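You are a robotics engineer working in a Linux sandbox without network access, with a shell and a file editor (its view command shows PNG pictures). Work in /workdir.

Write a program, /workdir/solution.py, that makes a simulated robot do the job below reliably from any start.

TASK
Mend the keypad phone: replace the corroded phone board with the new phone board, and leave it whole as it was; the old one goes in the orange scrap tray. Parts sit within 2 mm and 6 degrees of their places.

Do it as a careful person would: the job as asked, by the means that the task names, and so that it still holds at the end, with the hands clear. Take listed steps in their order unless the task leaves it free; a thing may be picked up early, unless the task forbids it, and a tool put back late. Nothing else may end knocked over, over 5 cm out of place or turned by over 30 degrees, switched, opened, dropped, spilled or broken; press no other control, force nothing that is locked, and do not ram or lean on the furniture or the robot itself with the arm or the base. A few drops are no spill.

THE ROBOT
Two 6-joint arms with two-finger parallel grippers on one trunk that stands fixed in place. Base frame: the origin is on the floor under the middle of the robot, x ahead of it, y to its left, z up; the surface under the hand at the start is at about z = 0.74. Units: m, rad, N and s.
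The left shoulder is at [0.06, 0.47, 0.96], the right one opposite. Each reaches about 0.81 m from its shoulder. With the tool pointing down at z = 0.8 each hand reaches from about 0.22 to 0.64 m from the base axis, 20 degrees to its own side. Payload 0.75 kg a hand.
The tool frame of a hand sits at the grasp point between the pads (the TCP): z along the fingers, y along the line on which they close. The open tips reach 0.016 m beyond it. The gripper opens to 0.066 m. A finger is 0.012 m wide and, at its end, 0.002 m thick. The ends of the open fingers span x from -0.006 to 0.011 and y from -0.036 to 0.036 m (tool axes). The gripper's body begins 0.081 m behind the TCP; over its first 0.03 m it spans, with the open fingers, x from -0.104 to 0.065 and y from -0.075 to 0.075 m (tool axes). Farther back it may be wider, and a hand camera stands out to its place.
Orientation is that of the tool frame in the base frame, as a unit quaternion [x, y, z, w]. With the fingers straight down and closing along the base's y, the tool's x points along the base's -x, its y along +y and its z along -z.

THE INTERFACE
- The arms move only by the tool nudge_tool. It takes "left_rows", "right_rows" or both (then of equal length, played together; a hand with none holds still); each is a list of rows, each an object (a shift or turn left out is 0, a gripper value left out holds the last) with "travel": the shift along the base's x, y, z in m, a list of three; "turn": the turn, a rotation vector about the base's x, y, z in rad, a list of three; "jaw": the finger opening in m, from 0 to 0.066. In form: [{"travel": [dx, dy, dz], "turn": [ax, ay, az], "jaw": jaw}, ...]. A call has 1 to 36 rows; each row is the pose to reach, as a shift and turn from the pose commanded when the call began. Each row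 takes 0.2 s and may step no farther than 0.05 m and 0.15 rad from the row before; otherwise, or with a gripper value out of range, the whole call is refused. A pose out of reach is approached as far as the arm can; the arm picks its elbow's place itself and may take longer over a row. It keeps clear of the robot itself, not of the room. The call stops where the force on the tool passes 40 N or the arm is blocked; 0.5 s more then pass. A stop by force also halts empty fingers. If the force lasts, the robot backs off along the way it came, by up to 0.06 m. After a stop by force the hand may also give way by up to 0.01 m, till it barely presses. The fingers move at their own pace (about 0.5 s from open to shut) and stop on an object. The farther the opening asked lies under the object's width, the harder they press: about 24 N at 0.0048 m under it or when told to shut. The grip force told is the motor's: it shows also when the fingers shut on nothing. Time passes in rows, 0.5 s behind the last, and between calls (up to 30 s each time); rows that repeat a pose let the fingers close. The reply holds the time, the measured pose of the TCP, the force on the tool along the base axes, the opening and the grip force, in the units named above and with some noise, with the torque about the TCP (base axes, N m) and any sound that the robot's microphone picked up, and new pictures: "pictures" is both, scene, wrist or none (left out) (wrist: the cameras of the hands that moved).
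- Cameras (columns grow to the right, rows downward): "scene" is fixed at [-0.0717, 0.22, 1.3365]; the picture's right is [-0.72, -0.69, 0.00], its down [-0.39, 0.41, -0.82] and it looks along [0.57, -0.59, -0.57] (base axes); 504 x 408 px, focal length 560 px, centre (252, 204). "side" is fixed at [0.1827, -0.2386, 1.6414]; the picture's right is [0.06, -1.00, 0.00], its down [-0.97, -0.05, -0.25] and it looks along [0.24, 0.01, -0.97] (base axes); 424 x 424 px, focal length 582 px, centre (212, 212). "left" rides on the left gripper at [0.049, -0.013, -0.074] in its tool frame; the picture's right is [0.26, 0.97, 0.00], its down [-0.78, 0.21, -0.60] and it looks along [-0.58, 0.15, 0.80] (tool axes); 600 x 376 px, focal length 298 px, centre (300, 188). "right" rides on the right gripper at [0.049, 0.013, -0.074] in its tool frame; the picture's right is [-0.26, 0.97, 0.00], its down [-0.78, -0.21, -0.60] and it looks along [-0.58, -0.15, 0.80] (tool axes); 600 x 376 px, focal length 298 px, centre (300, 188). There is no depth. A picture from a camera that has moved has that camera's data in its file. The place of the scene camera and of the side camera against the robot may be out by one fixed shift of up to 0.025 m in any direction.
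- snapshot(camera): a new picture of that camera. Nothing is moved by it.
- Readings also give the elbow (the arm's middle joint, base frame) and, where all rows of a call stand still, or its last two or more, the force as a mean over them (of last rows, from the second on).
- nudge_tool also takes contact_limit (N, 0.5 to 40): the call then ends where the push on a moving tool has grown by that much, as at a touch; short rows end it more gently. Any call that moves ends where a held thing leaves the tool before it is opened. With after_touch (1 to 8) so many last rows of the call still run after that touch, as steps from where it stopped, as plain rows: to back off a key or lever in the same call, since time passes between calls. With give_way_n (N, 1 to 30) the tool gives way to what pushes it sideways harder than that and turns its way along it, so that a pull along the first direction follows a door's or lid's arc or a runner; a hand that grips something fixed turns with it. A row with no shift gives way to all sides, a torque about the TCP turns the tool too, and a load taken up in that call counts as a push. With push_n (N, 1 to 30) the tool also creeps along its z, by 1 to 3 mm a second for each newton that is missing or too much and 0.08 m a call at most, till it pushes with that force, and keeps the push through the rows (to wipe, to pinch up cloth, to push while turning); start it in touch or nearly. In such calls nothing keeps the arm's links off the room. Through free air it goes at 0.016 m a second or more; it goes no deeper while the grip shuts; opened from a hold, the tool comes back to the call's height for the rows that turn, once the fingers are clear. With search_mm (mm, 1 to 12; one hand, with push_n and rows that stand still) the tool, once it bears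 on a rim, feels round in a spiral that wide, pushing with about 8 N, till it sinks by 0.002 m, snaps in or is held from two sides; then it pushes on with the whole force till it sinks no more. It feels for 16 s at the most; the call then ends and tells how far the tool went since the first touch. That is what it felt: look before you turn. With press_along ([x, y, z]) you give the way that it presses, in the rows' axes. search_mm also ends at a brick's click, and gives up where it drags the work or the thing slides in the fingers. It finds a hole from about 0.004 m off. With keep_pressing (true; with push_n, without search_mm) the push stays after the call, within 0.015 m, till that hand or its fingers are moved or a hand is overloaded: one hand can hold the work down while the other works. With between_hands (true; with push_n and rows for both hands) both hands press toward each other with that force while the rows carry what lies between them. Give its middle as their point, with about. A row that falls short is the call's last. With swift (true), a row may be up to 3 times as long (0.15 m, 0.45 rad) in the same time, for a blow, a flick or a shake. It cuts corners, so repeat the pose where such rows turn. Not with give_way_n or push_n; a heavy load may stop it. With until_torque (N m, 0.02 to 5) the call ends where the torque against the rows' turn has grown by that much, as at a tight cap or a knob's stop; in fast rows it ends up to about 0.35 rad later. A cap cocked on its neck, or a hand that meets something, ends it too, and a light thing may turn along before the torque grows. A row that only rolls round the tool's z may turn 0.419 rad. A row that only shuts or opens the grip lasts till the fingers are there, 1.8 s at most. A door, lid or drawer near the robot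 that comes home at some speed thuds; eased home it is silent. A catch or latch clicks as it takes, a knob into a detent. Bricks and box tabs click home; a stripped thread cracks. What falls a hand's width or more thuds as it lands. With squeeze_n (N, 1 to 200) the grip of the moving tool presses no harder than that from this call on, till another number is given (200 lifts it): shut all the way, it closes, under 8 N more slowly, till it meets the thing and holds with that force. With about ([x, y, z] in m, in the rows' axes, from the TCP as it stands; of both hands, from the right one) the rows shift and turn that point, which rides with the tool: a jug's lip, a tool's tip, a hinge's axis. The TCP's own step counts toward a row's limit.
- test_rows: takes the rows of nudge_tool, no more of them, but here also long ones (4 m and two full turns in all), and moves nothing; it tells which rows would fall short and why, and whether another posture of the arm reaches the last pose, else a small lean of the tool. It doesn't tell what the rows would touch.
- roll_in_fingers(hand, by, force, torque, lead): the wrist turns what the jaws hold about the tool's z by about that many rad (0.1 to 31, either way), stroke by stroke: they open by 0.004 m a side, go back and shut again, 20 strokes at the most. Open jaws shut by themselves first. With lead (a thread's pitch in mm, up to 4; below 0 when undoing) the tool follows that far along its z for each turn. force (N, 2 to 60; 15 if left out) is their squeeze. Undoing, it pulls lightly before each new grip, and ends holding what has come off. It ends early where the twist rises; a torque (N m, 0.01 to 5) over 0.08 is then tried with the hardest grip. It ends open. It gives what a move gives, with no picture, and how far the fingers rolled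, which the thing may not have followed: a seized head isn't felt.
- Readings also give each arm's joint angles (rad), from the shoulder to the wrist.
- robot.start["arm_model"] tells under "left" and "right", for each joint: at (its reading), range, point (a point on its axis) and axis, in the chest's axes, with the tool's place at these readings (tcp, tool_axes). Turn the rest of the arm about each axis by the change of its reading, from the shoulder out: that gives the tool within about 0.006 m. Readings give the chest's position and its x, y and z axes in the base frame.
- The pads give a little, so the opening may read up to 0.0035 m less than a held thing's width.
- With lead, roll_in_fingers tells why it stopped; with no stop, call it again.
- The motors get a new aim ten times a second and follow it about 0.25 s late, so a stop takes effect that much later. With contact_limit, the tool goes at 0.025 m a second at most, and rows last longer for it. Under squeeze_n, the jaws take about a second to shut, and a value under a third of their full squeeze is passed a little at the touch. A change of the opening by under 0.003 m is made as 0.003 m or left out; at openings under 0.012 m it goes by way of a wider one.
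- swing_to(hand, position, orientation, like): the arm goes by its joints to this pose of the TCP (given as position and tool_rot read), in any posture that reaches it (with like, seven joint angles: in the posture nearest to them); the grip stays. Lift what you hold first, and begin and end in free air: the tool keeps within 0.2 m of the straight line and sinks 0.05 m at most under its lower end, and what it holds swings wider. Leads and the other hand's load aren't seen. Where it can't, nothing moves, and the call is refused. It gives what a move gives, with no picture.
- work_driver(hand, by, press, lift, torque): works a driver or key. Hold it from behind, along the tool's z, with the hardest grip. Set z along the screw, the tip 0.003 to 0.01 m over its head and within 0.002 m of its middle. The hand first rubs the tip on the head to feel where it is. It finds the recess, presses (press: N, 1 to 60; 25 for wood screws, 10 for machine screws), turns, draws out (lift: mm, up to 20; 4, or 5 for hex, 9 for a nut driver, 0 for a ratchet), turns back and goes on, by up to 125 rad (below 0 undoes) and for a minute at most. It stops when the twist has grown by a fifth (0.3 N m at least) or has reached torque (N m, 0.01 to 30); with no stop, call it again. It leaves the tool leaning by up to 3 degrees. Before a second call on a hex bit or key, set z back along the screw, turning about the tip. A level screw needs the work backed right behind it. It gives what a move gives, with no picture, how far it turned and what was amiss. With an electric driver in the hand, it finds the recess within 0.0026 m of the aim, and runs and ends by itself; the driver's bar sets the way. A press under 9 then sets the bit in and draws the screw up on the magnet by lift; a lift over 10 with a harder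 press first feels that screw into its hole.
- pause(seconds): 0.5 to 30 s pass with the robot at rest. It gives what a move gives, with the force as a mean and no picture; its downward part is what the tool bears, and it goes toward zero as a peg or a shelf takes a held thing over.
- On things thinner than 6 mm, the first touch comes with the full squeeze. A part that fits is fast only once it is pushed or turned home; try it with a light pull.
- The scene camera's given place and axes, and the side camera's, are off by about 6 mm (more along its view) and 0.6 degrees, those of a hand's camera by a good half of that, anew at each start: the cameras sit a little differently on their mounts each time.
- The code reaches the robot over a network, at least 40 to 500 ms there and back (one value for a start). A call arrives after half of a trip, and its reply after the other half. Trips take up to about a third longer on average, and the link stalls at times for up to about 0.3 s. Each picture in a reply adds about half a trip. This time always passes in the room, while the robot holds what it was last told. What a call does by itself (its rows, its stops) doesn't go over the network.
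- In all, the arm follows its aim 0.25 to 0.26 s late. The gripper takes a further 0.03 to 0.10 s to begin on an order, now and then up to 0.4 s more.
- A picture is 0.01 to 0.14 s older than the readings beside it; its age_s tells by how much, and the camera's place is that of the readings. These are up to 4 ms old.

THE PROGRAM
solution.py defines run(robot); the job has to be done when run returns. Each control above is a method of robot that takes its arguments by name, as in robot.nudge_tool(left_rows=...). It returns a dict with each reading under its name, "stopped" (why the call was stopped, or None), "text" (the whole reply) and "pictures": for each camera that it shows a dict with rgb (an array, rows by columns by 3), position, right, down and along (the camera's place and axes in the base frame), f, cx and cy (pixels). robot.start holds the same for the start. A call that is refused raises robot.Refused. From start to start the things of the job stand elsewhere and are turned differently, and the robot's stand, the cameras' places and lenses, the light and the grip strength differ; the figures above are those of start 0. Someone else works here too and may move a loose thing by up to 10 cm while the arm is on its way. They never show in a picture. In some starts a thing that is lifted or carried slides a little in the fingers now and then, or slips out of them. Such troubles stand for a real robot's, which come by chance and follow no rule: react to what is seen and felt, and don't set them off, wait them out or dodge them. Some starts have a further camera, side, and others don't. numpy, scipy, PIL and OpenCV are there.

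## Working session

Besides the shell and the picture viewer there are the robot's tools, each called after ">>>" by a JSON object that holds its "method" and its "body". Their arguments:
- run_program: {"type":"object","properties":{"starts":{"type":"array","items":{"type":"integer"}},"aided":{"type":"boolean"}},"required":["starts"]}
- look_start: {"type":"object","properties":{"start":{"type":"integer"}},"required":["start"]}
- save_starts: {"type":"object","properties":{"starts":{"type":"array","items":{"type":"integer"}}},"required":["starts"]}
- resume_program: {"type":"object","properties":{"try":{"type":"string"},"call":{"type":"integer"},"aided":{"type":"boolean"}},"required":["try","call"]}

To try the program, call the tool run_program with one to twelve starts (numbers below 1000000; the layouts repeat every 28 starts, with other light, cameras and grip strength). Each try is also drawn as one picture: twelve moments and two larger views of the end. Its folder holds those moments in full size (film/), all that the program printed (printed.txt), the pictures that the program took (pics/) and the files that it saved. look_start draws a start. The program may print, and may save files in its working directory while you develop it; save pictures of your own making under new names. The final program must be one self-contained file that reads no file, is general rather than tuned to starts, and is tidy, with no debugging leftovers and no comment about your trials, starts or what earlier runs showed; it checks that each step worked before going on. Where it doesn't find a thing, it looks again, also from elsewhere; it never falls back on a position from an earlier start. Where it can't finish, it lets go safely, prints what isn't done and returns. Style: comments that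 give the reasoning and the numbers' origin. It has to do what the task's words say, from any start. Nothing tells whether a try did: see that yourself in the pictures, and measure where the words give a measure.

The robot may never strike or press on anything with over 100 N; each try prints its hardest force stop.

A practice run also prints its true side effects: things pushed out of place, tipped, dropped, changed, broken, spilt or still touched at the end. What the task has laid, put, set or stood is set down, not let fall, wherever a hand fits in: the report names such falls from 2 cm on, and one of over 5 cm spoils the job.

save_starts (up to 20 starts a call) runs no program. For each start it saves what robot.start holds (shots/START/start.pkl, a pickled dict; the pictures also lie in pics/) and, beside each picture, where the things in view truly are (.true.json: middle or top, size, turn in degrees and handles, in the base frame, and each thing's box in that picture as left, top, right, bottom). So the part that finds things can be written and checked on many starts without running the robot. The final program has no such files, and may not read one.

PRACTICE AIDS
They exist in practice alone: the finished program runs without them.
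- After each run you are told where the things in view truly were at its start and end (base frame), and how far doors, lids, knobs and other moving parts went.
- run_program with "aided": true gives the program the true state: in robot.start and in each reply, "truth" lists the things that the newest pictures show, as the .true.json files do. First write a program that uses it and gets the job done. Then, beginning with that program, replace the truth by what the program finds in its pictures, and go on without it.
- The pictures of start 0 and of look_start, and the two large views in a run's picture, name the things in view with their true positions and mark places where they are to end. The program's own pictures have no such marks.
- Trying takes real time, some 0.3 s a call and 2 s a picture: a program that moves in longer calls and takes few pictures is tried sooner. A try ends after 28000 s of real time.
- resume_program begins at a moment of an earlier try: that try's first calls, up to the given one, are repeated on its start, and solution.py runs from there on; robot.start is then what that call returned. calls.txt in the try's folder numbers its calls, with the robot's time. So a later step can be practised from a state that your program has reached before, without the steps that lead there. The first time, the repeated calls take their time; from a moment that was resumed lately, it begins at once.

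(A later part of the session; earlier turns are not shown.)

```bash
cd /workdir && wc -l src/*.py && cat src/job.py
```

```text
   288 src/arm.py
   149 src/bench.py
   349 src/geom.py
   873 src/job.py
   282 src/models.py
    56 src/models0.py
  1997 total


# ---------------------------------------------------------------- the job
# Heights over the table for crossing it. The phone, the tallest thing, stands
# 46.6 mm high, and the arm strays up to 4 mm from a path.
CARRY, EMPTY, SEEK, SURVEY = 54 * MM, 70 * MM, 130 * MM, 190 * MM
# How well a pose is known before it is measured: fallen, last seen from elsewhere, just seen.
LOOSE, ROUGH, FINE = spread(3, 6, 8, 3), spread(3, 3, 1.5, 2), spread(2, 1, 0.3, 2)
# From these places of the hand the wrist camera sees the whole of the bench.
OUTLOOKS = ((0.37, -0.15), (0.37, -0.33), (0.37, -0.1), (0.37, -0.42), (0.41, -0.24), (0.33, -0.2), (0.41, -0.02))
# From these shifts of the hand (mm) it sees what lies within 0.12 m.
AROUND = ((0, 0), (-40, 70), (-40, -70), (-100, 0), (60, 0), (-100, 90), (-100, -90), (50, 90), (50, -90))
# A fallen part may lie on the table, on a rest or the holder's plate, or on the board in the phone.
LEVELS = (0, 12 * MM, 39 * MM)
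# On the shell's two pins, the board and the keypad can shift this far either way (mm).
PLAY = 0.75


def upright(a):
    """The level pose with the same origin and yaw."""
    return pose(a[:3, 3], (0, 0, yaw_of(a)))


class Job(Eyes):
    """The steps of the repair, and the knowledge of what lies where."""

    def __init__(self, robot):
        super().__init__(robot)
        self.old, self.new, self.screen, self.earpiece, self.keypad, self.cover = make_parts()
        self.on_board = (self.screen, self.earpiece, self.keypad)
        self.phone = Thing("phone", shell_edges(), (-84, 84, 48, 0, 37))
        self.phone.solids = [block(-83.3, 83.3, 47.3, 0, 11.7), block(-59.5, 59.5, 25.6, 0, 35),  # plate, shell
                             block(-69.8, 69.8, 14.9, 0, 32), block(-88, 0, 4.5, 0, 25)]  # jaws, screw
        self.phone.load = {part: part.seat for part in (self.old, *self.on_board, self.cover)}
        self.green = Thing("green rest", rest_edges(GREEN, 100), (-100, 100, 15, 0, 12))
        self.grey = Thing("grey rest", rest_edges(DARK, 100), (-100, 100, 15, 0, 12),
                          tint=(patch(-95, 95, 11, 10), colourless))
        self.blue = Thing("blue rest", rest_edges(BLUE, 62), (-62, 62, 15, 0, 12))
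        self.tray = Thing("scrap tray", tray_edges(), (-75, 75, 37.5, 0, 22), tint=(patch(-68, 68, 33, 4), orange))
        self.table = TABLE
        self.leaflet = math.inf  # the x of its foot
        self.removed, self.fitted = [], []
        self.inspected = None  # the hand's facing from which the phone was last measured
        self.snapped = False
        self.swapped = 0  # how often the boards have changed their order
        self.overview = None  # the hand's reading and its picture from before the earpiece is taken

    # ---- getting about

    def room(self, hand):
        """How far the gripper's body and its load stay from the leaflet, which leans back by 23 degrees."""
        points = carry(hand, BODY)
        if self.held:
            points = np.r_[points, carry(hand @ self.hand_part, self.held.corners)]
        return np.min(self.leaflet + 0.42 * (points[:, 2] - self.table) - points[:, 0])

    def lowest(self, hand):
        """The height of the lowest corner of the held part, with the hand at this pose."""
        return carry(hand @ self.hand_part, self.held.corners)[:, 2].min()

    def travel(self, goal, height=EMPTY, jaw=None):
        """Go up, then across to over the goal, so that nothing is swept aside."""
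        arm = self.arm
        goal = arm.within_reach(raised(goal, self.table + height - goal[2, 3]))
        if self.held:
            goal = raised(goal, self.table + CARRY - self.lowest(goal))
        goal = arm.within_reach(shifted(goal, (min(self.room(goal), 0), 0, 0)))
        roll = arm.solve(goal)[ROLL]
        rise = goal[2, 3] - arm.hand()[2, 3]
        if self.held:
            rise = max(rise, self.table + CARRY - self.lowest(arm.hand()))
        if rise > 3 * MM:
            arm.move(arm.within_reach(raised(arm.hand(), rise)), pace=0.01)
        if abs(roll - arm.aim[ROLL]) > 1.5:
            # The gripper's body sweeps a circle of 0.13 m, so roll well short of the leaflet.
            arm.move(shifted(arm.hand(), (min(self.leaflet - 0.14 - arm.hand()[0, 3], 0), 0, 0.01)))
            arm.roll_to(np.clip(roll, -2.9, 2.9))
        if rise < -20 * MM:
            arm.move(arm.within_reach(raised(goal, 20 * MM)))
        arm.move(goal, jaw=jaw)

    def clear_left_arm(self):
        """The left hand begins over the bench; it goes up and to its own side."""
        shift = np.array([0.28, 0.22, 1.0]) - self.robot.start["left_position"]
        rows = [{"travel": (shift * k / 10).tolist()} for k in range(1, 11)]
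        self.robot.nudge_tool(left_rows=rows, pictures="none")

    def look_from(self, x, y):
        """Take a picture from high over this place."""
        self.arm.move(self.arm.within_reach(pose((x, y, TABLE + SURVEY))), jaw=OPEN)
        self.look()

    def scan_for(self, thing, height=0.0):
        """Search the newest picture, from high over the table, for a thing that lies along x."""
        thing.pose = pose((0.46, self.arm.hand()[1, 3], self.table + height))
        return self.measure(thing, spread(3, 6, 2, 2), 0.16, 25 * DEG)

    def calibrate(self):
        """Measure the camera's place on the hand, and the hand's true attitude.

        If the hand is turned about z against its reading, the phone seems to
        shift across the way that the hand goes between two pictures.
        """
        mounts, last = [], None
        for place in OUTLOOKS:
            self.look_from(*place)
            mounts.append(self.measure_mount())
            mount = max(mounts, key=lambda fit: fit.hits)
            self.hand_cam = inv(mount.pose)
            # One finger alone gives half of the points.
            if mount.share < 0.75 or not self.scan_for(self.phone):
                continue
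            self.level_by_phone()
            now = np.array([complex(*a[:2, 3]) for a in (self.arm.hand(), self.phone.pose)])
            if last is not None:
                went, seemed = now - last
                ratio = went / (went - seemed)
                if abs(went) > 0.08 and abs(abs(ratio) - 1) < 0.04:
                    self.arm.correct((0, 0, np.angle(ratio)))
                    return
            last = now
        raise Mishap("the fingers and the phone are not both found")

    def survey(self):
        """Find the phone, the new board (on rails 12 mm high), the two rests and the tray."""
        missing = {self.phone: 0, self.new: 12 * MM - self.new.bottom, self.grey: 0, self.green: 0, self.tray: 0}
        for place in (None, *OUTLOOKS[2:]):
            if place:
                self.look_from(*place)
            for thing, height in list(missing.items()):
                if self.scan_for(thing, height):
                    thing.pose = upright(thing.pose)
                    del missing[thing]
            if not missing:
                # The leaflet's foot stands 0.102 to 0.125 m behind the middle of the phone.
                self.leaflet = self.phone.pose[0, 3] + 0.102
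                self.blue.pose = self.new.pose @ at_mm(4.5, 0, self.new.bottom / MM - 12)
                return
        raise Mishap("not found: " + ", ".join(thing.name for thing in missing))

    def level_by_phone(self):
        """The holder stands flat on the table, so it gives the level and the table's height."""
        self.level_by(self.phone)
        self.table = self.phone.pose[2, 3]

    def spot(self, thing, doubt, span, turn):
        """Measure a thing. What lies on it may have been moved; in the phone it mostly has not."""
        if thing is self.phone and thing.load and self.measure(thing, doubt, span, turn):
            return True
        return self.measure(thing, doubt, span, turn, without=thing.load)

    def follow(self, form, doubt, span, turn):
        """Measure a thing again. On the holder the earpiece may lie in deep shade; there the phone leads to it."""
        phone = self.phone
        place = inv(phone.pose) @ form.pose
        shaded = form.small and self.stray and outside(phone.corners, place[:3, 3]) < 10 * MM
        if shaded and self.spot(phone, doubt, span, turn):
            form.pose = phone.pose @ place
            self.measure(form, FINE)
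            return True
        return self.spot(form, doubt, span, turn)

    def visit(self, thing, stand):
        """Bring the hand to the place that stand gives in a thing's frame, and measure the thing.

        Gives the thing or, if it has tumbled, the form in which it lies.
        """
        form = self.seek(thing) if thing is self.stray else thing
        if not isinstance(thing, Part):
            thing.pose = raised(thing.pose, self.table - thing.pose[2, 3])
        for _ in range(5):
            expected = form.pose
            self.travel(upright(expected) @ stand(form))
            self.look()
            if not self.follow(form, LOOSE if thing is self.stray else ROUGH, 15 * MM, 8 * DEG):
                form = self.seek(thing)
            elif np.linalg.norm(gap(expected, form.pose)[:2]) < 15 * MM:
                return form
        raise Mishap(f"the {thing.name} is not seen from near by")

    def seek(self, thing):
        """Find a thing that was moved or has fallen; gives the form in which it lies."""
        if not isinstance(thing, Part):
            return self.seek_around(thing, [([thing], 30 * DEG, AROUND)])
        self.stray = thing
        rounds = [([thing], 30 * DEG, AROUND[:3]), ([thing, *thing.tumbled * (not thing.small)], math.pi, AROUND)]
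        form = thing.small and self.seek_by_change(thing) or self.seek_around(thing, rounds)
        self.choose_hold(form)
        return form

    def guesses(self, form, last):
        """How a thing may lie: level, or if it is a flat part, on the holder's plate and against the shell."""
        for level in LEVELS if isinstance(form, Part) else (0,):
            yield raised(last, self.table + level - form.bottom - last[2, 3])
        if isinstance(form, Part) and not form.small:
            for side in (1, -1):
                yield upright(self.phone.pose) @ at_mm(0, 34 * side, 30) @ pose(turn=(-45 * DEG * side, 0, 0))

    def seek_around(self, thing, rounds):
        """Each round names the forms to look for, how far they may be turned, and from where to look."""
        last = upright(thing.pose)
        begin = pose(last[:3, 3], (0, 0, yaw_of(self.arm.hand())))
        for forms, turn, shifts in rounds:
            for shift in shifts:
                try:
                    self.travel(begin @ at_mm(*shift), SEEK, jaw=None if self.held else OPEN)
                except TooFar:
                    continue
                self.look()
                for form in forms:
                    for guess in self.guesses(form, last):
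                        form.pose = guess
                        if not self.spot(form, LOOSE if isinstance(form, Part) else spread(3, 6, 2, 3), 0.12, turn):
                            continue
                        # Keys, rails and the leaflet have stripes like the earpiece's grille; the table has none.
                        if not form.small or (form.pose[0, 3] < self.leaflet - 20 * MM and self.land(form) < 3 * MM):
                            return form
        thing.pose = last
        raise Mishap(f"the {thing.name} is not found")

    def overlook(self):
        """Take a picture of the bench around the phone, each time from the same place."""
        arm = self.arm
        self.travel(upright(self.phone.pose) @ at_mm(40, -20, yaw=math.pi), SURVEY, jaw=OPEN)
        if self.overview:
            arm.settle(shifted(arm.hand(), gap(arm.read(), self.overview[0])), xy=1.5 * MM, tries=5)
        self.look()
        return arm.read(), self.view

    def seek_by_change(self, part):
        """Tumbled, the earpiece looks like a dozen other small blocks; but it is where the bench has changed."""
        view, camera = self.overlook()[1], self.camera()
        # Its faces mirror the lamp or the gripper, so each place is viewed from two sides.
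        for sight, aside in itertools.product(view.changes_since(self.overview[1]), (10, -30)):
            sight = camera[:3, :3] @ sight / np.linalg.norm(sight)
            places = [pose(camera[:3, 3] + sight * (self.table + level + 3 * MM - camera[2, 3]) / sight[2])
                      for level in LEVELS]
            self.travel(places[1] @ at_mm(aside, yaw=math.pi), EMPTY + 10 * MM)
            self.look()
            for forms in ([part], part.tumbled):
                fits = [(fit.strength, form, self.camera() @ fit.pose) for form in forms for place in places
                        if (fit := self.match(form, form.edges, place, LOOSE, 25 * MM, math.pi / 2))]
                # Between the two postures the readings' errors change by up to 8 mm.
                fits = [entry for entry in fits
                        if np.linalg.norm(np.cross(entry[2][:3, 3] - camera[:3, 3], sight)) < 12 * MM]
                if fits:
                    _, form, form.pose = max(fits, key=lambda entry: entry[0])
                    self.land(form)
                    return form
        self.travel(upright(part.pose) @ at_mm(yaw=math.pi), SEEK)
        return None

    def land(self, form):
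        """A small part lies on the first thing that the line of sight meets behind it; gives that thing's height."""
        self.spot(self.phone, ROUGH, 10 * MM, 3 * DEG)
        eye, top = self.camera()[:3, 3], carry(form.pose, (0, 0, form.top))
        sight = (top - eye) / (top[2] - eye[2])
        level = next((z for z in np.arange(48, 0, -0.5) * MM
                      if self.clearance(eye + sight * (self.table + z - eye[2]), self.stray) < 0), 0)
        form.pose = shifted(form.pose, sight * (self.table + level + form.top - form.bottom - top[2]))
        return level

    # ---- taking and setting down

    def clearance(self, points, without):
        """How far some points stay from the things on the bench."""
        places = {self.earpiece: self.earpiece.pose, self.new: self.new.pose}
        for host in (self.phone, self.green, self.grey, self.blue, self.tray):
            places |= {host: host.pose} | {part: host.pose @ spot for part, spot in host.load.items()}
        return min(outside(corners, carry(inv(place), points))
                   for thing, place in places.items() if thing is not without for corners in thing.solids)

    def choose_hold(self, form):
        """Take the first hold and facing that leave the fingers room, and the camera a view of a small part.

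        Each failure of a hold counts as 2 mm less room, and each step down the list of facings as 0.15 mm.
        """
        # Its height against the things around it is known to 6 mm; but it has to lie on one of them.
< truncated lines 286-548 >
...elf.hand_part)))
            self.set_down(upright(host.pose) @ spot)
        else:
            self.set_down(self.bare_place(part) if part.small else self.open_place(part))
        self.look()
        if not self.measure(part, ROUGH, 8 * MM, 5 * DEG) or (part is self.old and not self.in_tray(part)):
            raise Mishap(f"the {part.name} is not where it was set down")
        if host:
            host.load[part] = inv(upright(host.pose)) @ part.pose
        self.stray = None

    def remove(self, part):
        """Take a part out of the phone and lay it aside."""
        if not self.held:
            fallen = part is self.old and part not in self.phone.load
            self.stray = part if fallen else self.stray
            self.locate(part)
            if fallen and self.in_tray(part):
                self.stray = None
                return
            if fallen and self.new not in self.fitted and not self.swapped and part.pose[2, 3] < self.table + 9 * MM:
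                raise Mishap("the old board may be caught under the new one")
            self.pick(part, self.facing(part))
            self.look()
        self.lay_aside(part)

    # ---- fitting

    def home(self, part):
        """Where a part belongs in the phone. The board, which has play, guides the screen and the earpiece.

        Pushed against the pins, it also tells their x better than the shell's outline does.
        """
        if part not in self.on_board:
            return part.seat
        board = self.phone.load[self.new] @ inv(self.new.seat)
        return (at_mm(board[0, 3] / MM - PLAY) if part is self.keypad else board) @ part.seat

    def seated(self, part):
        """Whether a part is down in its guides; seen from one end of the phone, it reads up to 1.4 mm aside."""
        off = inv(self.phone.pose @ self.home(part)) @ part.pose
        proud = np.max(carry(off, part.corners)[:, 2] - part.corners[:, 2])
        if self.held is self.new:
            proud -= 1.5 * MM  # a finger may land on the shell's rim when the board is already on its pins
        return proud < part.proud and np.all(abs(off[:2, 3]) < (1.3 if self.held else 2) * MM)

    def inspect(self, facing):
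        """With the hand empty, measure the shell and each part in it from one end.

        A part that does not lie in its seat no longer counts as fitted.
        """
        phone = self.phone
        self.visit(phone, lambda _: at_mm(yaw=facing) @ at_mm(-40))
        self.measure(phone, spread(1, 1, 1, 1), without=phone.load)
        self.level_by_phone()
        astray = []
        for part in [self.cover] if self.cover in phone.load else list(phone.load):
            part.pose = phone.pose @ (self.home(part) if part in self.fitted else phone.load[part])
            eye = (inv(phone.pose) @ self.camera())[:3, 3]
            # The new board lies under the other parts; they hide some of it and keep it level.
            above = [carry(spot, other.corners) for other, spot in phone.load.items()
                     if part is self.new and other is not part]
            edges = moved(uncovered(moved(part.edges, self.home(part)), eye, above), inv(self.home(part)))
            doubt = spread(2, 0.3, 0.3, 2) if above else spread(2, 1, 2, 2)
            fit = self.match(part, edges, part.pose, doubt, 3 * MM, 3 * DEG)
            if fit:
                part.pose = self.camera() @ fit.pose
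                phone.load[part] = inv(phone.pose) @ part.pose
            if part in self.fitted and not above and not (fit and self.seated(part)):
                self.fitted.remove(part)
                astray.append(part.name)
        if astray:
            raise Mishap("not in its seat: " + ", ".join(astray))
        self.inspected = facing

    def study_pins(self):
        """Measure the empty shell from where the board will be held.

        The board hides nearly all of it, so the readings have to lead it in;
        in the same posture they repeat to 0.3 mm.
        """
        self.arm.move(raised(self.phone.pose @ self.new.seat @ at_mm(yaw=self.new.facing), 11 * MM), pace=0.01)
        self.look()
        if not self.measure(self.phone, spread(1, 1, 0.2, 0.5)):
            raise Mishap("the empty shell is not seen")

    def see_seat(self, part):
        """Measure the held part and the phone under it in one picture."""
        phone = self.phone
        self.look()
        if part is self.new:
            fit = self.match(phone, self.edges_of(phone), phone.pose, spread(0.4, 0.4, 0.1, 0.2))
            seen = fit is not None
        else:
            seen = self.measure(phone, FINE, without=(phone,) if part in (self.screen, self.earpiece) else ())
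        if not seen:
            raise Mishap(f"the seat of the {part.name} is not seen")

    def line_up(self, part, bias):
        """Hold the part 2 mm over its guides, on the arc that leads into them; gives its height."""
        arm = self.arm
        for _ in range(5):
            self.see_seat(part)
            arc = arm.arc()
            entry = self.phone.pose @ self.home(part) @ at_mm(*bias, part.guides / MM)
            off = gap(entry, part.pose)
            off[:2] -= arc[:2] * off[2]
            if np.all(abs(off) < (0.5 * MM, 0.5 * MM, 3.5 * MM, DEG, DEG, DEG)):
                break
            goal = shifted(entry, arc * 2 * MM) @ inv(self.hand_part)
            arm.settle(goal, xy=1.5 * MM, turn=0.45 * DEG, along=arc, tries=4)
            arm.settle(goal, xy=0.3 * MM, z=1 * MM, turn=0.9 * DEG, along=arc)
        return gap(entry, arm.hand() @ self.hand_part)[2]

    def check_grip(self, part):
        """A part that has slid or turned in the fingers has to be taken anew."""
        part_hand = inv(self.hand_part)
        ends = carry(part_hand, block(-4.75, 4.75, part.width / MM / 2, 0, 0))
        turn = np.linalg.norm(turn_of(at_mm(yaw=part.facing) @ part_hand))
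        if ends[:, 2].min() < -part.slack or turn > 6 * DEG or abs(part_hand[0, 3]) > 5 * MM:
            raise Mishap(f"the {part.name} has shifted in the fingers")

    def goes_in(self, part, bias):
        """Lower the part on its seat. If it stops on a guide, slide it toward the middle."""
        arm = self.arm
        arm.sink(self.line_up(part, bias) + 1.5 * MM)
        for attempt in range(4):
            self.lower(3.5, 18 * MM)
            self.see_seat(part)
            if self.seated(part):
                return True
            # Friction under the part takes up to 2 mm of the aim.
            miss = gap(part.pose, self.phone.pose @ self.home(part) @ at_mm(*bias))[:2]
            if attempt < 3:
                arm.slide(miss * (1 + (0.5 + 0.7 * attempt) * MM / np.linalg.norm(miss)))
        return False

    def insert(self, part):
        """Put the held part in its seat; if it catches, lift it and aim a little to each side in turn."""
        arm, phone = self.arm, self.phone
        self.check_grip(part)
        if part is self.new:
            self.travel(phone.pose @ part.seat @ inv(self.hand_part))
        else:
            self.visit(phone, lambda _: self.home(part) @ inv(self.hand_part))
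        self.check_grip(part)
        arm.move(raised(phone.pose @ self.home(part) @ inv(self.hand_part), part.guides + 5 * MM), pace=0.004)
        aim = (-0.3 * (part is self.keypad), 0)  # short of the board's bar, see push_board
        for bias in ((0, 0), (0, 0), (-0.8, 0), (0.8, 0), (0, 0.8), (0, -0.8)):
            if self.goes_in(part, np.add(aim, bias)):
                break
            clear = (phone.pose @ self.home(part))[2, 3] + part.bottom + part.guides + 4 * MM
            arm.move(raised(arm.hand(), max(clear - self.lowest(arm.hand()), 4 * MM)), pace=0.002)
            self.check_grip(part)
        else:
            raise Mishap(f"the {part.name} does not go into its seat")
        self.let_go()
        phone.load[part] = inv(phone.pose) @ part.pose

    def touch(self, place):
        """Come down on a place with the ends of the empty fingers."""
        arm = self.arm
        arm.settle(shifted(place, arm.arc() * 3 * MM), xy=0.8 * MM, along=arm.arc())
        arm.sink(4 * MM)
        self.lower(3.5, 15 * MM)

    def push_board(self):
        """Push the board to the far end of its play.

        At the near end, the bar that guides the screen reaches under the keypad's edge, and it has no lead-in.
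        """
        arm, phone, before_bar = self.arm, self.phone, at_mm(-9.5, 0, 39)
        arm.move(raised(phone.pose @ before_bar, 14 * MM), jaw=12 * MM, pace=0.01)
        self.look()
        if not self.measure(phone, FINE):
            raise Mishap("the phone is not seen under the fingers")
        self.touch(phone.pose @ before_bar)
        for _ in range(2):
            arm.slide(phone.pose[:3, 0] * 2.5 * MM)
        arm.move(raised(arm.hand(), 12 * MM), pace=0.003)
        arm.jaws(self.keypad.opening)
        self.inspect(self.keypad.facing)

    def fit(self, part):
        """Bring a part to its seat in the phone, and see that it lies there."""
        if self.inspected != part.facing:
            self.inspect(part.facing)
        if part is self.new and part not in self.phone.load:
            self.study_pins()
        if part is self.keypad and part not in self.phone.load:
            self.push_board()
        self.locate(part)
        self.pick(part, self.facing(part), squarely=True)
        self.look()
        self.insert(part)
        self.fitted.append(part)
        self.stray = None
        self.inspect(part.facing)

    def snap_home(self, cover):
        """Press with the shut fingers on the bridge between the cover's windows, clear of the keys.

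        Such tabs take 6 to 24 N, and between the fingers the cover slides from 19 N on.
        """
        arm = self.arm
        if self.inspected is None:
            self.inspect(cover.facing)
        bridge = at_mm(-2, 0, cover.top / MM)
        arm.move(raised(cover.pose @ bridge, 14 * MM), jaw=12 * MM, pace=0.01)
        self.sight(cover, 3 * MM)
        arm.jaws(3 * MM)
        self.touch(cover.pose @ bridge)
        arm.sounds.clear()
        for _ in range(24):
            arm.press(1.5 * MM)
            if arm.sounds or arm.bearing() > 24:
                break
        self.snapped = bool(arm.sounds)
        arm.move(raised(arm.hand(), 15 * MM), pace=0.003)
        if not self.snapped:
            # It comes off again, so that what lies under it is seen. The earpiece's
            # height does not show in a picture, so that is put in anew.
            self.removed.remove(cover)
            self.fitted = [part for part in self.fitted if part not in (cover, self.earpiece)]
            raise Mishap("the front cover does not snap home")

    # ---- the steps, and what to do when one fails

    def next_step(self):
        """The parts come out from the top down, and go back in from the bottom up."""
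        if self.swapped % 2 and self.new not in self.fitted:
            return self.fit, self.new
        for part in (self.cover, self.keypad, self.earpiece, self.screen, self.old):
            if part not in self.removed:
                return self.remove, part
        for part in (self.new, *self.on_board, self.cover):
            if part not in self.fitted:
                return self.fit, part
        return None if self.snapped else (self.snap_home, self.cover)

    def recover(self, action, part):
        """Get ready to try again. A part on its way in goes back to its rest for a new grip."""
        arm = self.arm
        self.inspected = None
        arm.relax()
        if self.held and not self.grips(self.held):
            print(f"the {part.name} has slipped out of the fingers")
            part.pose, self.stray, self.held = arm.hand() @ self.hand_part, part, None
            part.forget_holds()
        elif not self.held and part in (self.old, self.new) and self.old not in (*self.removed, *self.phone.load):
            # One board may lie on the other, so they take turns at going first.
            self.swapped += 1
            self.stray = None
        if self.held in part.tumbled:
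            self.lay_open(self.held)
            part.pose = arm.hand()
        if not self.held:
            if action != self.snap_home:
                arm.jaws(max(arm.width(), min(arm.width(), part.width) + 3.5 * MM))
            self.travel(upright(arm.hand()))
        if action == self.fit and part in (self.held, self.stray):
            self.remove(part)

    def bring(self, action, part):
        """Do one step; it may fail up to eight times."""
        failures, self.overview = 0, None
        while True:
            try:
                if failures:
                    self.recover(action, part)
                    if self.next_step() != (action, part):
                        return
                action(part)
                if action == self.remove:
                    self.removed.append(part)
                return
            except Mishap as mishap:
                print(mishap)
                failures += 1
                if failures == 8:
                    raise

    def prepare(self):
        """Make room, and find out where everything is."""
        self.clear_left_arm()
        self.calibrate()
        self.survey()

    def work(self):
        """Eleven steps do the job; the others are for parts that have to be put in again."""
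        self.prepare()
        for _ in range(24):
            step = self.next_step()
            if step is None:
                return
            self.bring(*step)

    def withdraw(self):
        """Set down what the hand still holds, and go up, clear of the work."""
        arm = self.arm
        arm.relax()
        if self.held and self.grips(self.held):
            try:
                self.lay_aside(self.held)
            except Mishap:
                if self.held:
                    self.lower(2.2, 0.15)
                    self.let_go()
        self.held = None
        self.travel(arm.hand(), SEEK)

    def undone(self):
        """What is missing from a mended phone."""
        parts = (self.new, *self.on_board, self.cover)
        notes = [f"the {part.name} is not in the phone" for part in parts
                 if part not in self.fitted and (part in self.removed or part is self.new)]
        if self.old not in self.removed:
            notes.append("the old board is not in the scrap tray")
        if self.cover in self.fitted and not self.snapped:
            notes.append("the front cover is not snapped home")
        return notes


def run(robot):
    """Do the job; whatever happens, end with the hands clear and tell how it stands."""
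    job = Job(robot)
    for action in (job.work, job.withdraw):
        try:
            action()
        except (Mishap, robot.Refused, np.linalg.LinAlgError) as trouble:
            print("Stopped:", trouble)
    notes = job.undone()
    print("Not done: " + "; ".join(notes) if notes else "The phone is mended and the old board is in the tray.")
```

```bash
cd /workdir && sed -n 280,552p src/job.py
```

```text
        underside = carry(form.pose, patch(x0, x1, y, form.bottom / MM))
        lift = 0 if form.small else max(self.table - underside[:, 2].min(), -6 * MM)
        while not form.small and lift < 6 * MM and self.clearance(underside + (0, 0, lift), self.stray) < 0:
            lift += 1 * MM
        options = []
        for number in range(len(form.holds)):
            form.use_hold(number)
            for rank, facing in enumerate(self.facings(form)):
                points = carry(facing, finger_points(form.opening))
                if form.small:
                    points = np.r_[points, np.linspace((0, 0, form.top), (facing @ self.hand_cam)[:3, 3], 30)]
                room = self.clearance(carry(raised(form.pose, lift + 2 * MM), points), self.stray)
                merit = min(room / MM, 2.5) - 2 * form.failed_holds.count(number) - 0.15 * rank
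                options.append((merit, number, facing))
        _, number, facing = max(options, key=lambda option: option[0], default=(0, 0, None))
        form.use_hold(number, facing)

    def facings(self, part):
        """The hand's poses in a part's frame for gripping it, the best first.

        That is square to the part and the usual way round, if the hand then leans by 25
        degrees at most. Else it may pitch, which keeps the pads flat and lowers their corners.
        """
        facings = [part.hold @ at_mm(z=6 * math.sin(abs(pitch)), yaw=yaw) @ pose(turn=(0, pitch, 0))
                   for pitch in np.radians([0, 10, -10, 20, -20, 30, -30, 45, -45])
                   for yaw in (part.facing, part.facing + math.pi)]
        for facing in sorted(facings, key=lambda facing: -min((part.pose @ facing)[2, 2], math.cos(25 * DEG))):
            goal = part.pose @ facing
            clear = self.room(goal) > 0 and carry(goal, BODY)[:, 2].min() > self.table + 48 * MM
            if clear and self.arm.solve(raised(goal, 20 * MM)) is not None:
                yield facing

    def facing(self, part):
        """The hand's pose in a part's frame for the next grip."""
        if part.chosen_facing is not None:
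            return part.chosen_facing
        for facing in self.facings(part):
            return facing
        raise Mishap(f"the {part.name} lies where the hand cannot take it")

    def locate(self, part):
        """Bring the empty hand over a part, wherever it is now, and see that it lies face up."""
        phone = self.phone
        if part.small and not self.overview:
            self.overview = self.overlook()
        if part in phone.load:
            part.pose = phone.pose @ phone.load[part]
            self.visit(phone, lambda _: phone.load[part] @ self.facing(part))
            self.level_by_phone()
            part.pose = expected = phone.pose @ phone.load[part]
            # A dark gap 4 mm from the earpiece's seat looks like its grille, so the place has to agree too.
            if self.measure(part, FINE, 3 * MM, 5 * DEG) and np.linalg.norm(gap(expected, part.pose)[:2]) < 3 * MM:
                return
            del phone.load[part]
        for _ in range(5):
            form = self.visit(part, lambda form: upright(self.facing(form)))
            if form is part:
                return
            # It is turned over in the open place, so it has to be brought there first.
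            x, y = carry(inv(phone.pose), form.pose[:3, 3])[:2] / MM
            if not (-170 < x < -135 and -80 < y < -20 and abs(form.pose[:3, 0] @ phone.pose[:3, 0]) < 0.2):
                self.pick(form, self.facing(form))
                self.lay_open(form)
            part.pose = form.pose
            part.pose = self.turn_over(form)
        raise Mishap(f"the {part.name} cannot be turned face up")

    def sight(self, part, span=0.0, doubt=FINE):
        """Look at a part under the fingers; in the phone, the phone gives its height."""
        self.look()
        if part in self.phone.load:
            spot = inv(self.phone.pose) @ part.pose
            self.measure(self.phone, FINE)
            part.pose = self.phone.pose @ spot
        if not self.follow(part, doubt, span, 5 * DEG):
            raise Mishap(f"the {part.name} is not seen under the fingers")

    def feel_under(self, part):
        """A small part has its height felt: the open fingers sink past it, to what it lies on."""
        arm = self.arm
        arm.settle(shifted(arm.hand(), np.r_[-arm.arc()[:2] * (part.bottom - 4 * MM), 0]), xy=1 * MM, tries=3)
        arm.sink(3 * MM)
        self.lower(2.2, 18 * MM)
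        floor = carry(arm.hand(), block(-6, 6, arm.width() / MM / 2, 0, 0))[:, 2].min()
        if self.stray and self.clearance(part.pose[:3, 3], self.stray) < 20 * MM:
            floor -= 2.3 * MM  # a finger may have met a rim, so the grip goes as low as it can
        arm.move(raised(arm.hand(), 5 * MM), pace=0.003)
        part.pose = raised(part.pose, floor - part.bottom - part.pose[2, 3])
        self.sight(part, 6 * MM)

    def close_on(self, part, facing):
        """A board off its rest leaves the fingers no height to spare, so there they stop short and then land."""
        arm = self.arm
        lands = part in (self.old, self.new) and (part is self.stray or bool(part.pose[2, 3] < self.table + 6 * MM))
        facing = facing @ at_mm(z=1.4 * lands)
        for _ in range(5):
            arm.settle(part.pose @ facing, xy=0.6 * MM, z=0.35 * MM)
            arm.relax()
            self.sight(part)
            if np.all(abs(gap(arm.hand(), part.pose @ facing)[:3]) < (1.2 * MM, 0.7 * MM, 0.5 * MM)):
                break
        for move in (arm.sink, arm.deepen, arm.deepen, arm.deepen) * lands:
            if arm.bearing() < 2.2 and gap(part.pose @ facing, arm.hand())[2] > -1.4 * MM:
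                move(1.2 * MM)
        # The bars are only 2 mm high, and a hard grip squeezes them out.
        arm.jaws(0, squeeze_n=7 if part.by_bars else part.squeeze)
        if not self.grips(part):
            raise Blocked(f"the fingers did not close on the {part.name}")
        self.held, self.hand_part = part, inv(arm.hand()) @ part.pose

    def grip(self, part, facing):
        """Come down on a part that the hand is over, and close the fingers on it."""
        arm, hover = self.arm, part.top + 4 * MM
        turned = (inv(arm.hand()) @ part.pose @ facing)[1, 1] < 0.5
        if turned:
            self.travel(part.pose @ facing)
        if self.stray or turned:
            # Leaning rolls the forearm, which changes the readings' errors by up to 20 mm.
            arm.move(part.pose @ facing @ pose((0, 0, hover + 30 * MM)), jaw=part.opening, contact_limit=GUARD)
            self.sight(part, 24 * MM, LOOSE)
        arm.move(part.pose @ facing @ pose((0, 0, hover + 2 * MM)), jaw=part.opening, pace=0.01, contact_limit=GUARD)
        self.sight(part, 3 * MM, LOOSE if self.stray else FINE)
        arm.settle(part.pose @ facing @ pose((0, 0, hover)), xy=1 * MM)
        if part.small and part not in self.phone.load:
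            self.feel_under(part)
        arm.move(part.pose @ facing @ at_mm(z=1.5 + 1.5 * part.by_bars), pace=0.003)
        self.close_on(part, facing)

    def pick(self, part, facing, squarely=False):
        """Grip a part and lift it off its guides. If the fingers find no room, the next try is with another hold."""
        arm = self.arm
        try:
            self.grip(part, facing)
        except Blocked:
            if part not in self.phone.load:
                part.failed_holds.append(part.hold_number)
                self.stray = self.stray or part
            raise
        for _ in range(3 * squarely):
            # Met by one finger first, a part rocks on its rails; let go, it lies flat again.
            lying = part.pose
            self.look()
            if abs(turn_of(inv(lying) @ part.pose)[0]) < 1.3 * DEG:
                break
            part.pose, self.held = lying, None
            arm.jaws(part.width + 6 * MM)
            self.sight(part, 3 * MM)
            self.close_on(part, facing)
        self.draw_out(part)
        start = arm.hand()
        for height in (4 * MM, 8 * MM):
            arm.move(raised(start, height), pace=0.002)
        for host in (self.phone, self.green, self.grey):
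            host.load.pop(part, None)

    def draw_out(self, part):
        """The shell stands free over the holder's plate, so a fallen part may lie partly under it."""
        x, y, z = carry(inv(self.phone.pose) @ part.pose, part.corners).T / MM
        if z.max() < 26 and x.min() < 70 and x.max() > -70 and abs(y).min() < 30:
            way = self.phone.pose[:3, 1] * np.sign(y.mean()) * (32 - abs(y).min()) * MM
            self.arm.move(raised(shifted(self.arm.hand(), way), 2 * MM), pace=0.004)

    def lower(self, force, most):
        """Sink on until something bears the hand; in free air the arm shows up to 1.6 N."""
        for _ in range(round(most / (1.5 * MM))):
            if self.arm.bearing() > force:
                return
            self.arm.deepen(1.5 * MM)
        raise Mishap("the hand meets nothing where it should")

    def let_go(self):
        """Open and rise. Opened by 7 mm in the tray, the fingers' sloping backs would wedge in it."""
        part, self.held = self.held, None
        part.pose = self.arm.hand() @ self.hand_part
        self.arm.relax()
        self.arm.jaws(part.width + 3.5 * MM if part is self.old else part.opening)
        part.forget_holds()
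        self.arm.move(raised(self.arm.hand(), part.top + 8 * MM), pace=0.003)

    def bringing(self, place):
        """The hand's pose that brings its load to a place, leaning by 8 degrees at most."""
        goal = place @ inv(self.hand_part)
        lean = np.cross(goal[:3, 2], (0, 0, 1))
        goal = shifted(goal, np.r_[0, 0, 0, lean * (1 - 8 * DEG / max(np.linalg.norm(lean), 8 * DEG))])
        return shifted(goal, (min(self.room(goal), 0), 0, 0))

    def set_down(self, place):
        """Carry the held part to a place, and lower it by feel."""
        arm = self.arm
        goal = arm.within_reach(raised(self.bringing(place), 10 * MM))
        goal = raised(goal, place[2, 3] + self.held.bottom - self.lowest(goal))
        self.travel(goal)
        arm.move(shifted(goal, arm.arc() * 9 * MM), pace=0.01, contact_limit=GUARD)
        arm.settle(shifted(goal, arm.arc() * 4 * MM), xy=1 * MM, turn=1 * DEG, along=arm.arc())
        arm.sink(3 * MM)
        self.lower(2.2, 30 * MM)
        self.let_go()

    def bare_place(self, part):
        """A place on the table with room for the fingers around it, if possible in line with the phone."""
        places = [upright(self.phone.pose) @ at_mm(x, y, -part.bottom / MM)
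                  for x in (-110, -135, -160) for y in (0, -40, 40, -65, 65, -90, 90)]
        return max(places, key=lambda place: min(self.clearance(place[:3, 3], part), 20 * MM))

    def open_place(self, part):
        """A place on the bare strip along the table's front, whose edge is 0.2 m from the phone's middle."""
        return upright(self.phone.pose) @ at_mm(-150, -65, -part.bottom / MM, yaw=-90 * DEG)

    def lay_open(self, form):
        """Set the held part down there, the way round that keeps the hand's camera on the left."""
        self.set_down(self.open_place(form) @ at_mm(yaw=math.pi * (self.hand_part[0, 0] < -0.5)))

    def turn_over(self, form):
        """Tip a part that lies in the open place to the left; gives about where it then lies.

        It is gripped with the hand pitched one way and set on its edge with the hand
        pitched the other; the gripper's body then just clears the things on the bench.
        Those 76 degrees tip the earpiece. A flat part is led on over its edge, turning in a light grip.
        """
        arm, place = self.arm, self.open_place(form)
        form.use_hold(0)
        turn = at_mm(yaw=0 if (inv(place) @ form.pose)[0, 0] > 0 else math.pi)
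        end = max(carry(inv(turn), form.corners)[:, 0].max() / MM - 8, 0)
        facing = turn @ at_mm(end, 0, form.bottom / MM + 5.2) @ pose(turn=(0, 32 * DEG, 0))
        self.travel(form.pose @ turn @ at_mm(end), 50 * MM)
        self.grip(form, facing)
        goal = place @ at_mm(end) @ pose(turn=(0, -44 * DEG, 0))
        goal = raised(goal, self.table - self.lowest(goal))
        stands = goal[2, 3] - self.table
        arm.move(raised(arm.hand(), stands + 15 * MM), pace=0.01)
        for height in (20 * MM, 8 * MM):
            arm.move(raised(goal, height), pace=0.005)
        arm.sink(2 * MM)
        self.lower(2.2, 25 * MM)
        if not form.small:
            # Pads that slide down the part's sides no longer hinder its turning.
            arm.send([arm.aim], touching=True, squeeze_n=2)
            arm.move(shifted(arm.hand(), -stands * (place[:3, 0] + (0, 0, 0.45))), pace=0.003)
        self.let_go()
        arm.move(raised(arm.hand(), 20 * MM))
        arm.move(raised(upright(arm.hand()), 20 * MM))
        return place @ at_mm(-end)

    def in_tray(self, part):
        """The tray's floor measures about 140 x 68 inside its walls of 18."""
        if not self.spot(self.tray, ROUGH, 15 * MM, 8 * DEG):
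            return False
        return np.all(abs(carry(inv(self.tray.pose) @ part.pose, part.corners)) < (76 * MM, 38 * MM, 24 * MM))

    def lay_aside(self, part):
        """Set the held part down on its rest or on the bare table; the old board goes in the tray."""
        host, x = {self.cover: (self.green, -10), self.keypad: (self.grey, -50), self.screen: (self.grey, 25),
                   self.old: (self.tray, 0)}.get(part, (None, 0))
        if part is self.old:
            # The board hides what is under it, so the tray is viewed from aside. Its floor is 4 mm high.
            self.visit(host, lambda _: at_mm(25, -55, yaw=part.facing))
            centre = upright(host.pose) @ at_mm(yaw=math.pi * (self.hand_part[0, 0] > 0.5))
            self.set_down(centre @ at_mm(-4.5, 0, 4 - part.bottom / MM))
            self.travel(self.arm.hand())
        elif host:
            spot = at_mm(x, 0, (host.top - part.bottom) / MM)
            self.visit(host, lambda _: spot @ at_mm(yaw=-yaw_of(self.hand_part)))
            self.set_down(upright(host.pose) @ spot)
        else:
            self.set_down(self.bare_place(part) if part.small else self.open_place(part))
        self.look()
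        if not self.measure(part, ROUGH, 8 * MM, 5 * DEG) or (part is self.old and not self.in_tray(part)):
            raise Mishap(f"the {part.name} is not where it was set down")
        if host:
            host.load[part] = inv(upright(host.pose)) @ part.pose
        self.stray = None

    def remove(self, part):
```

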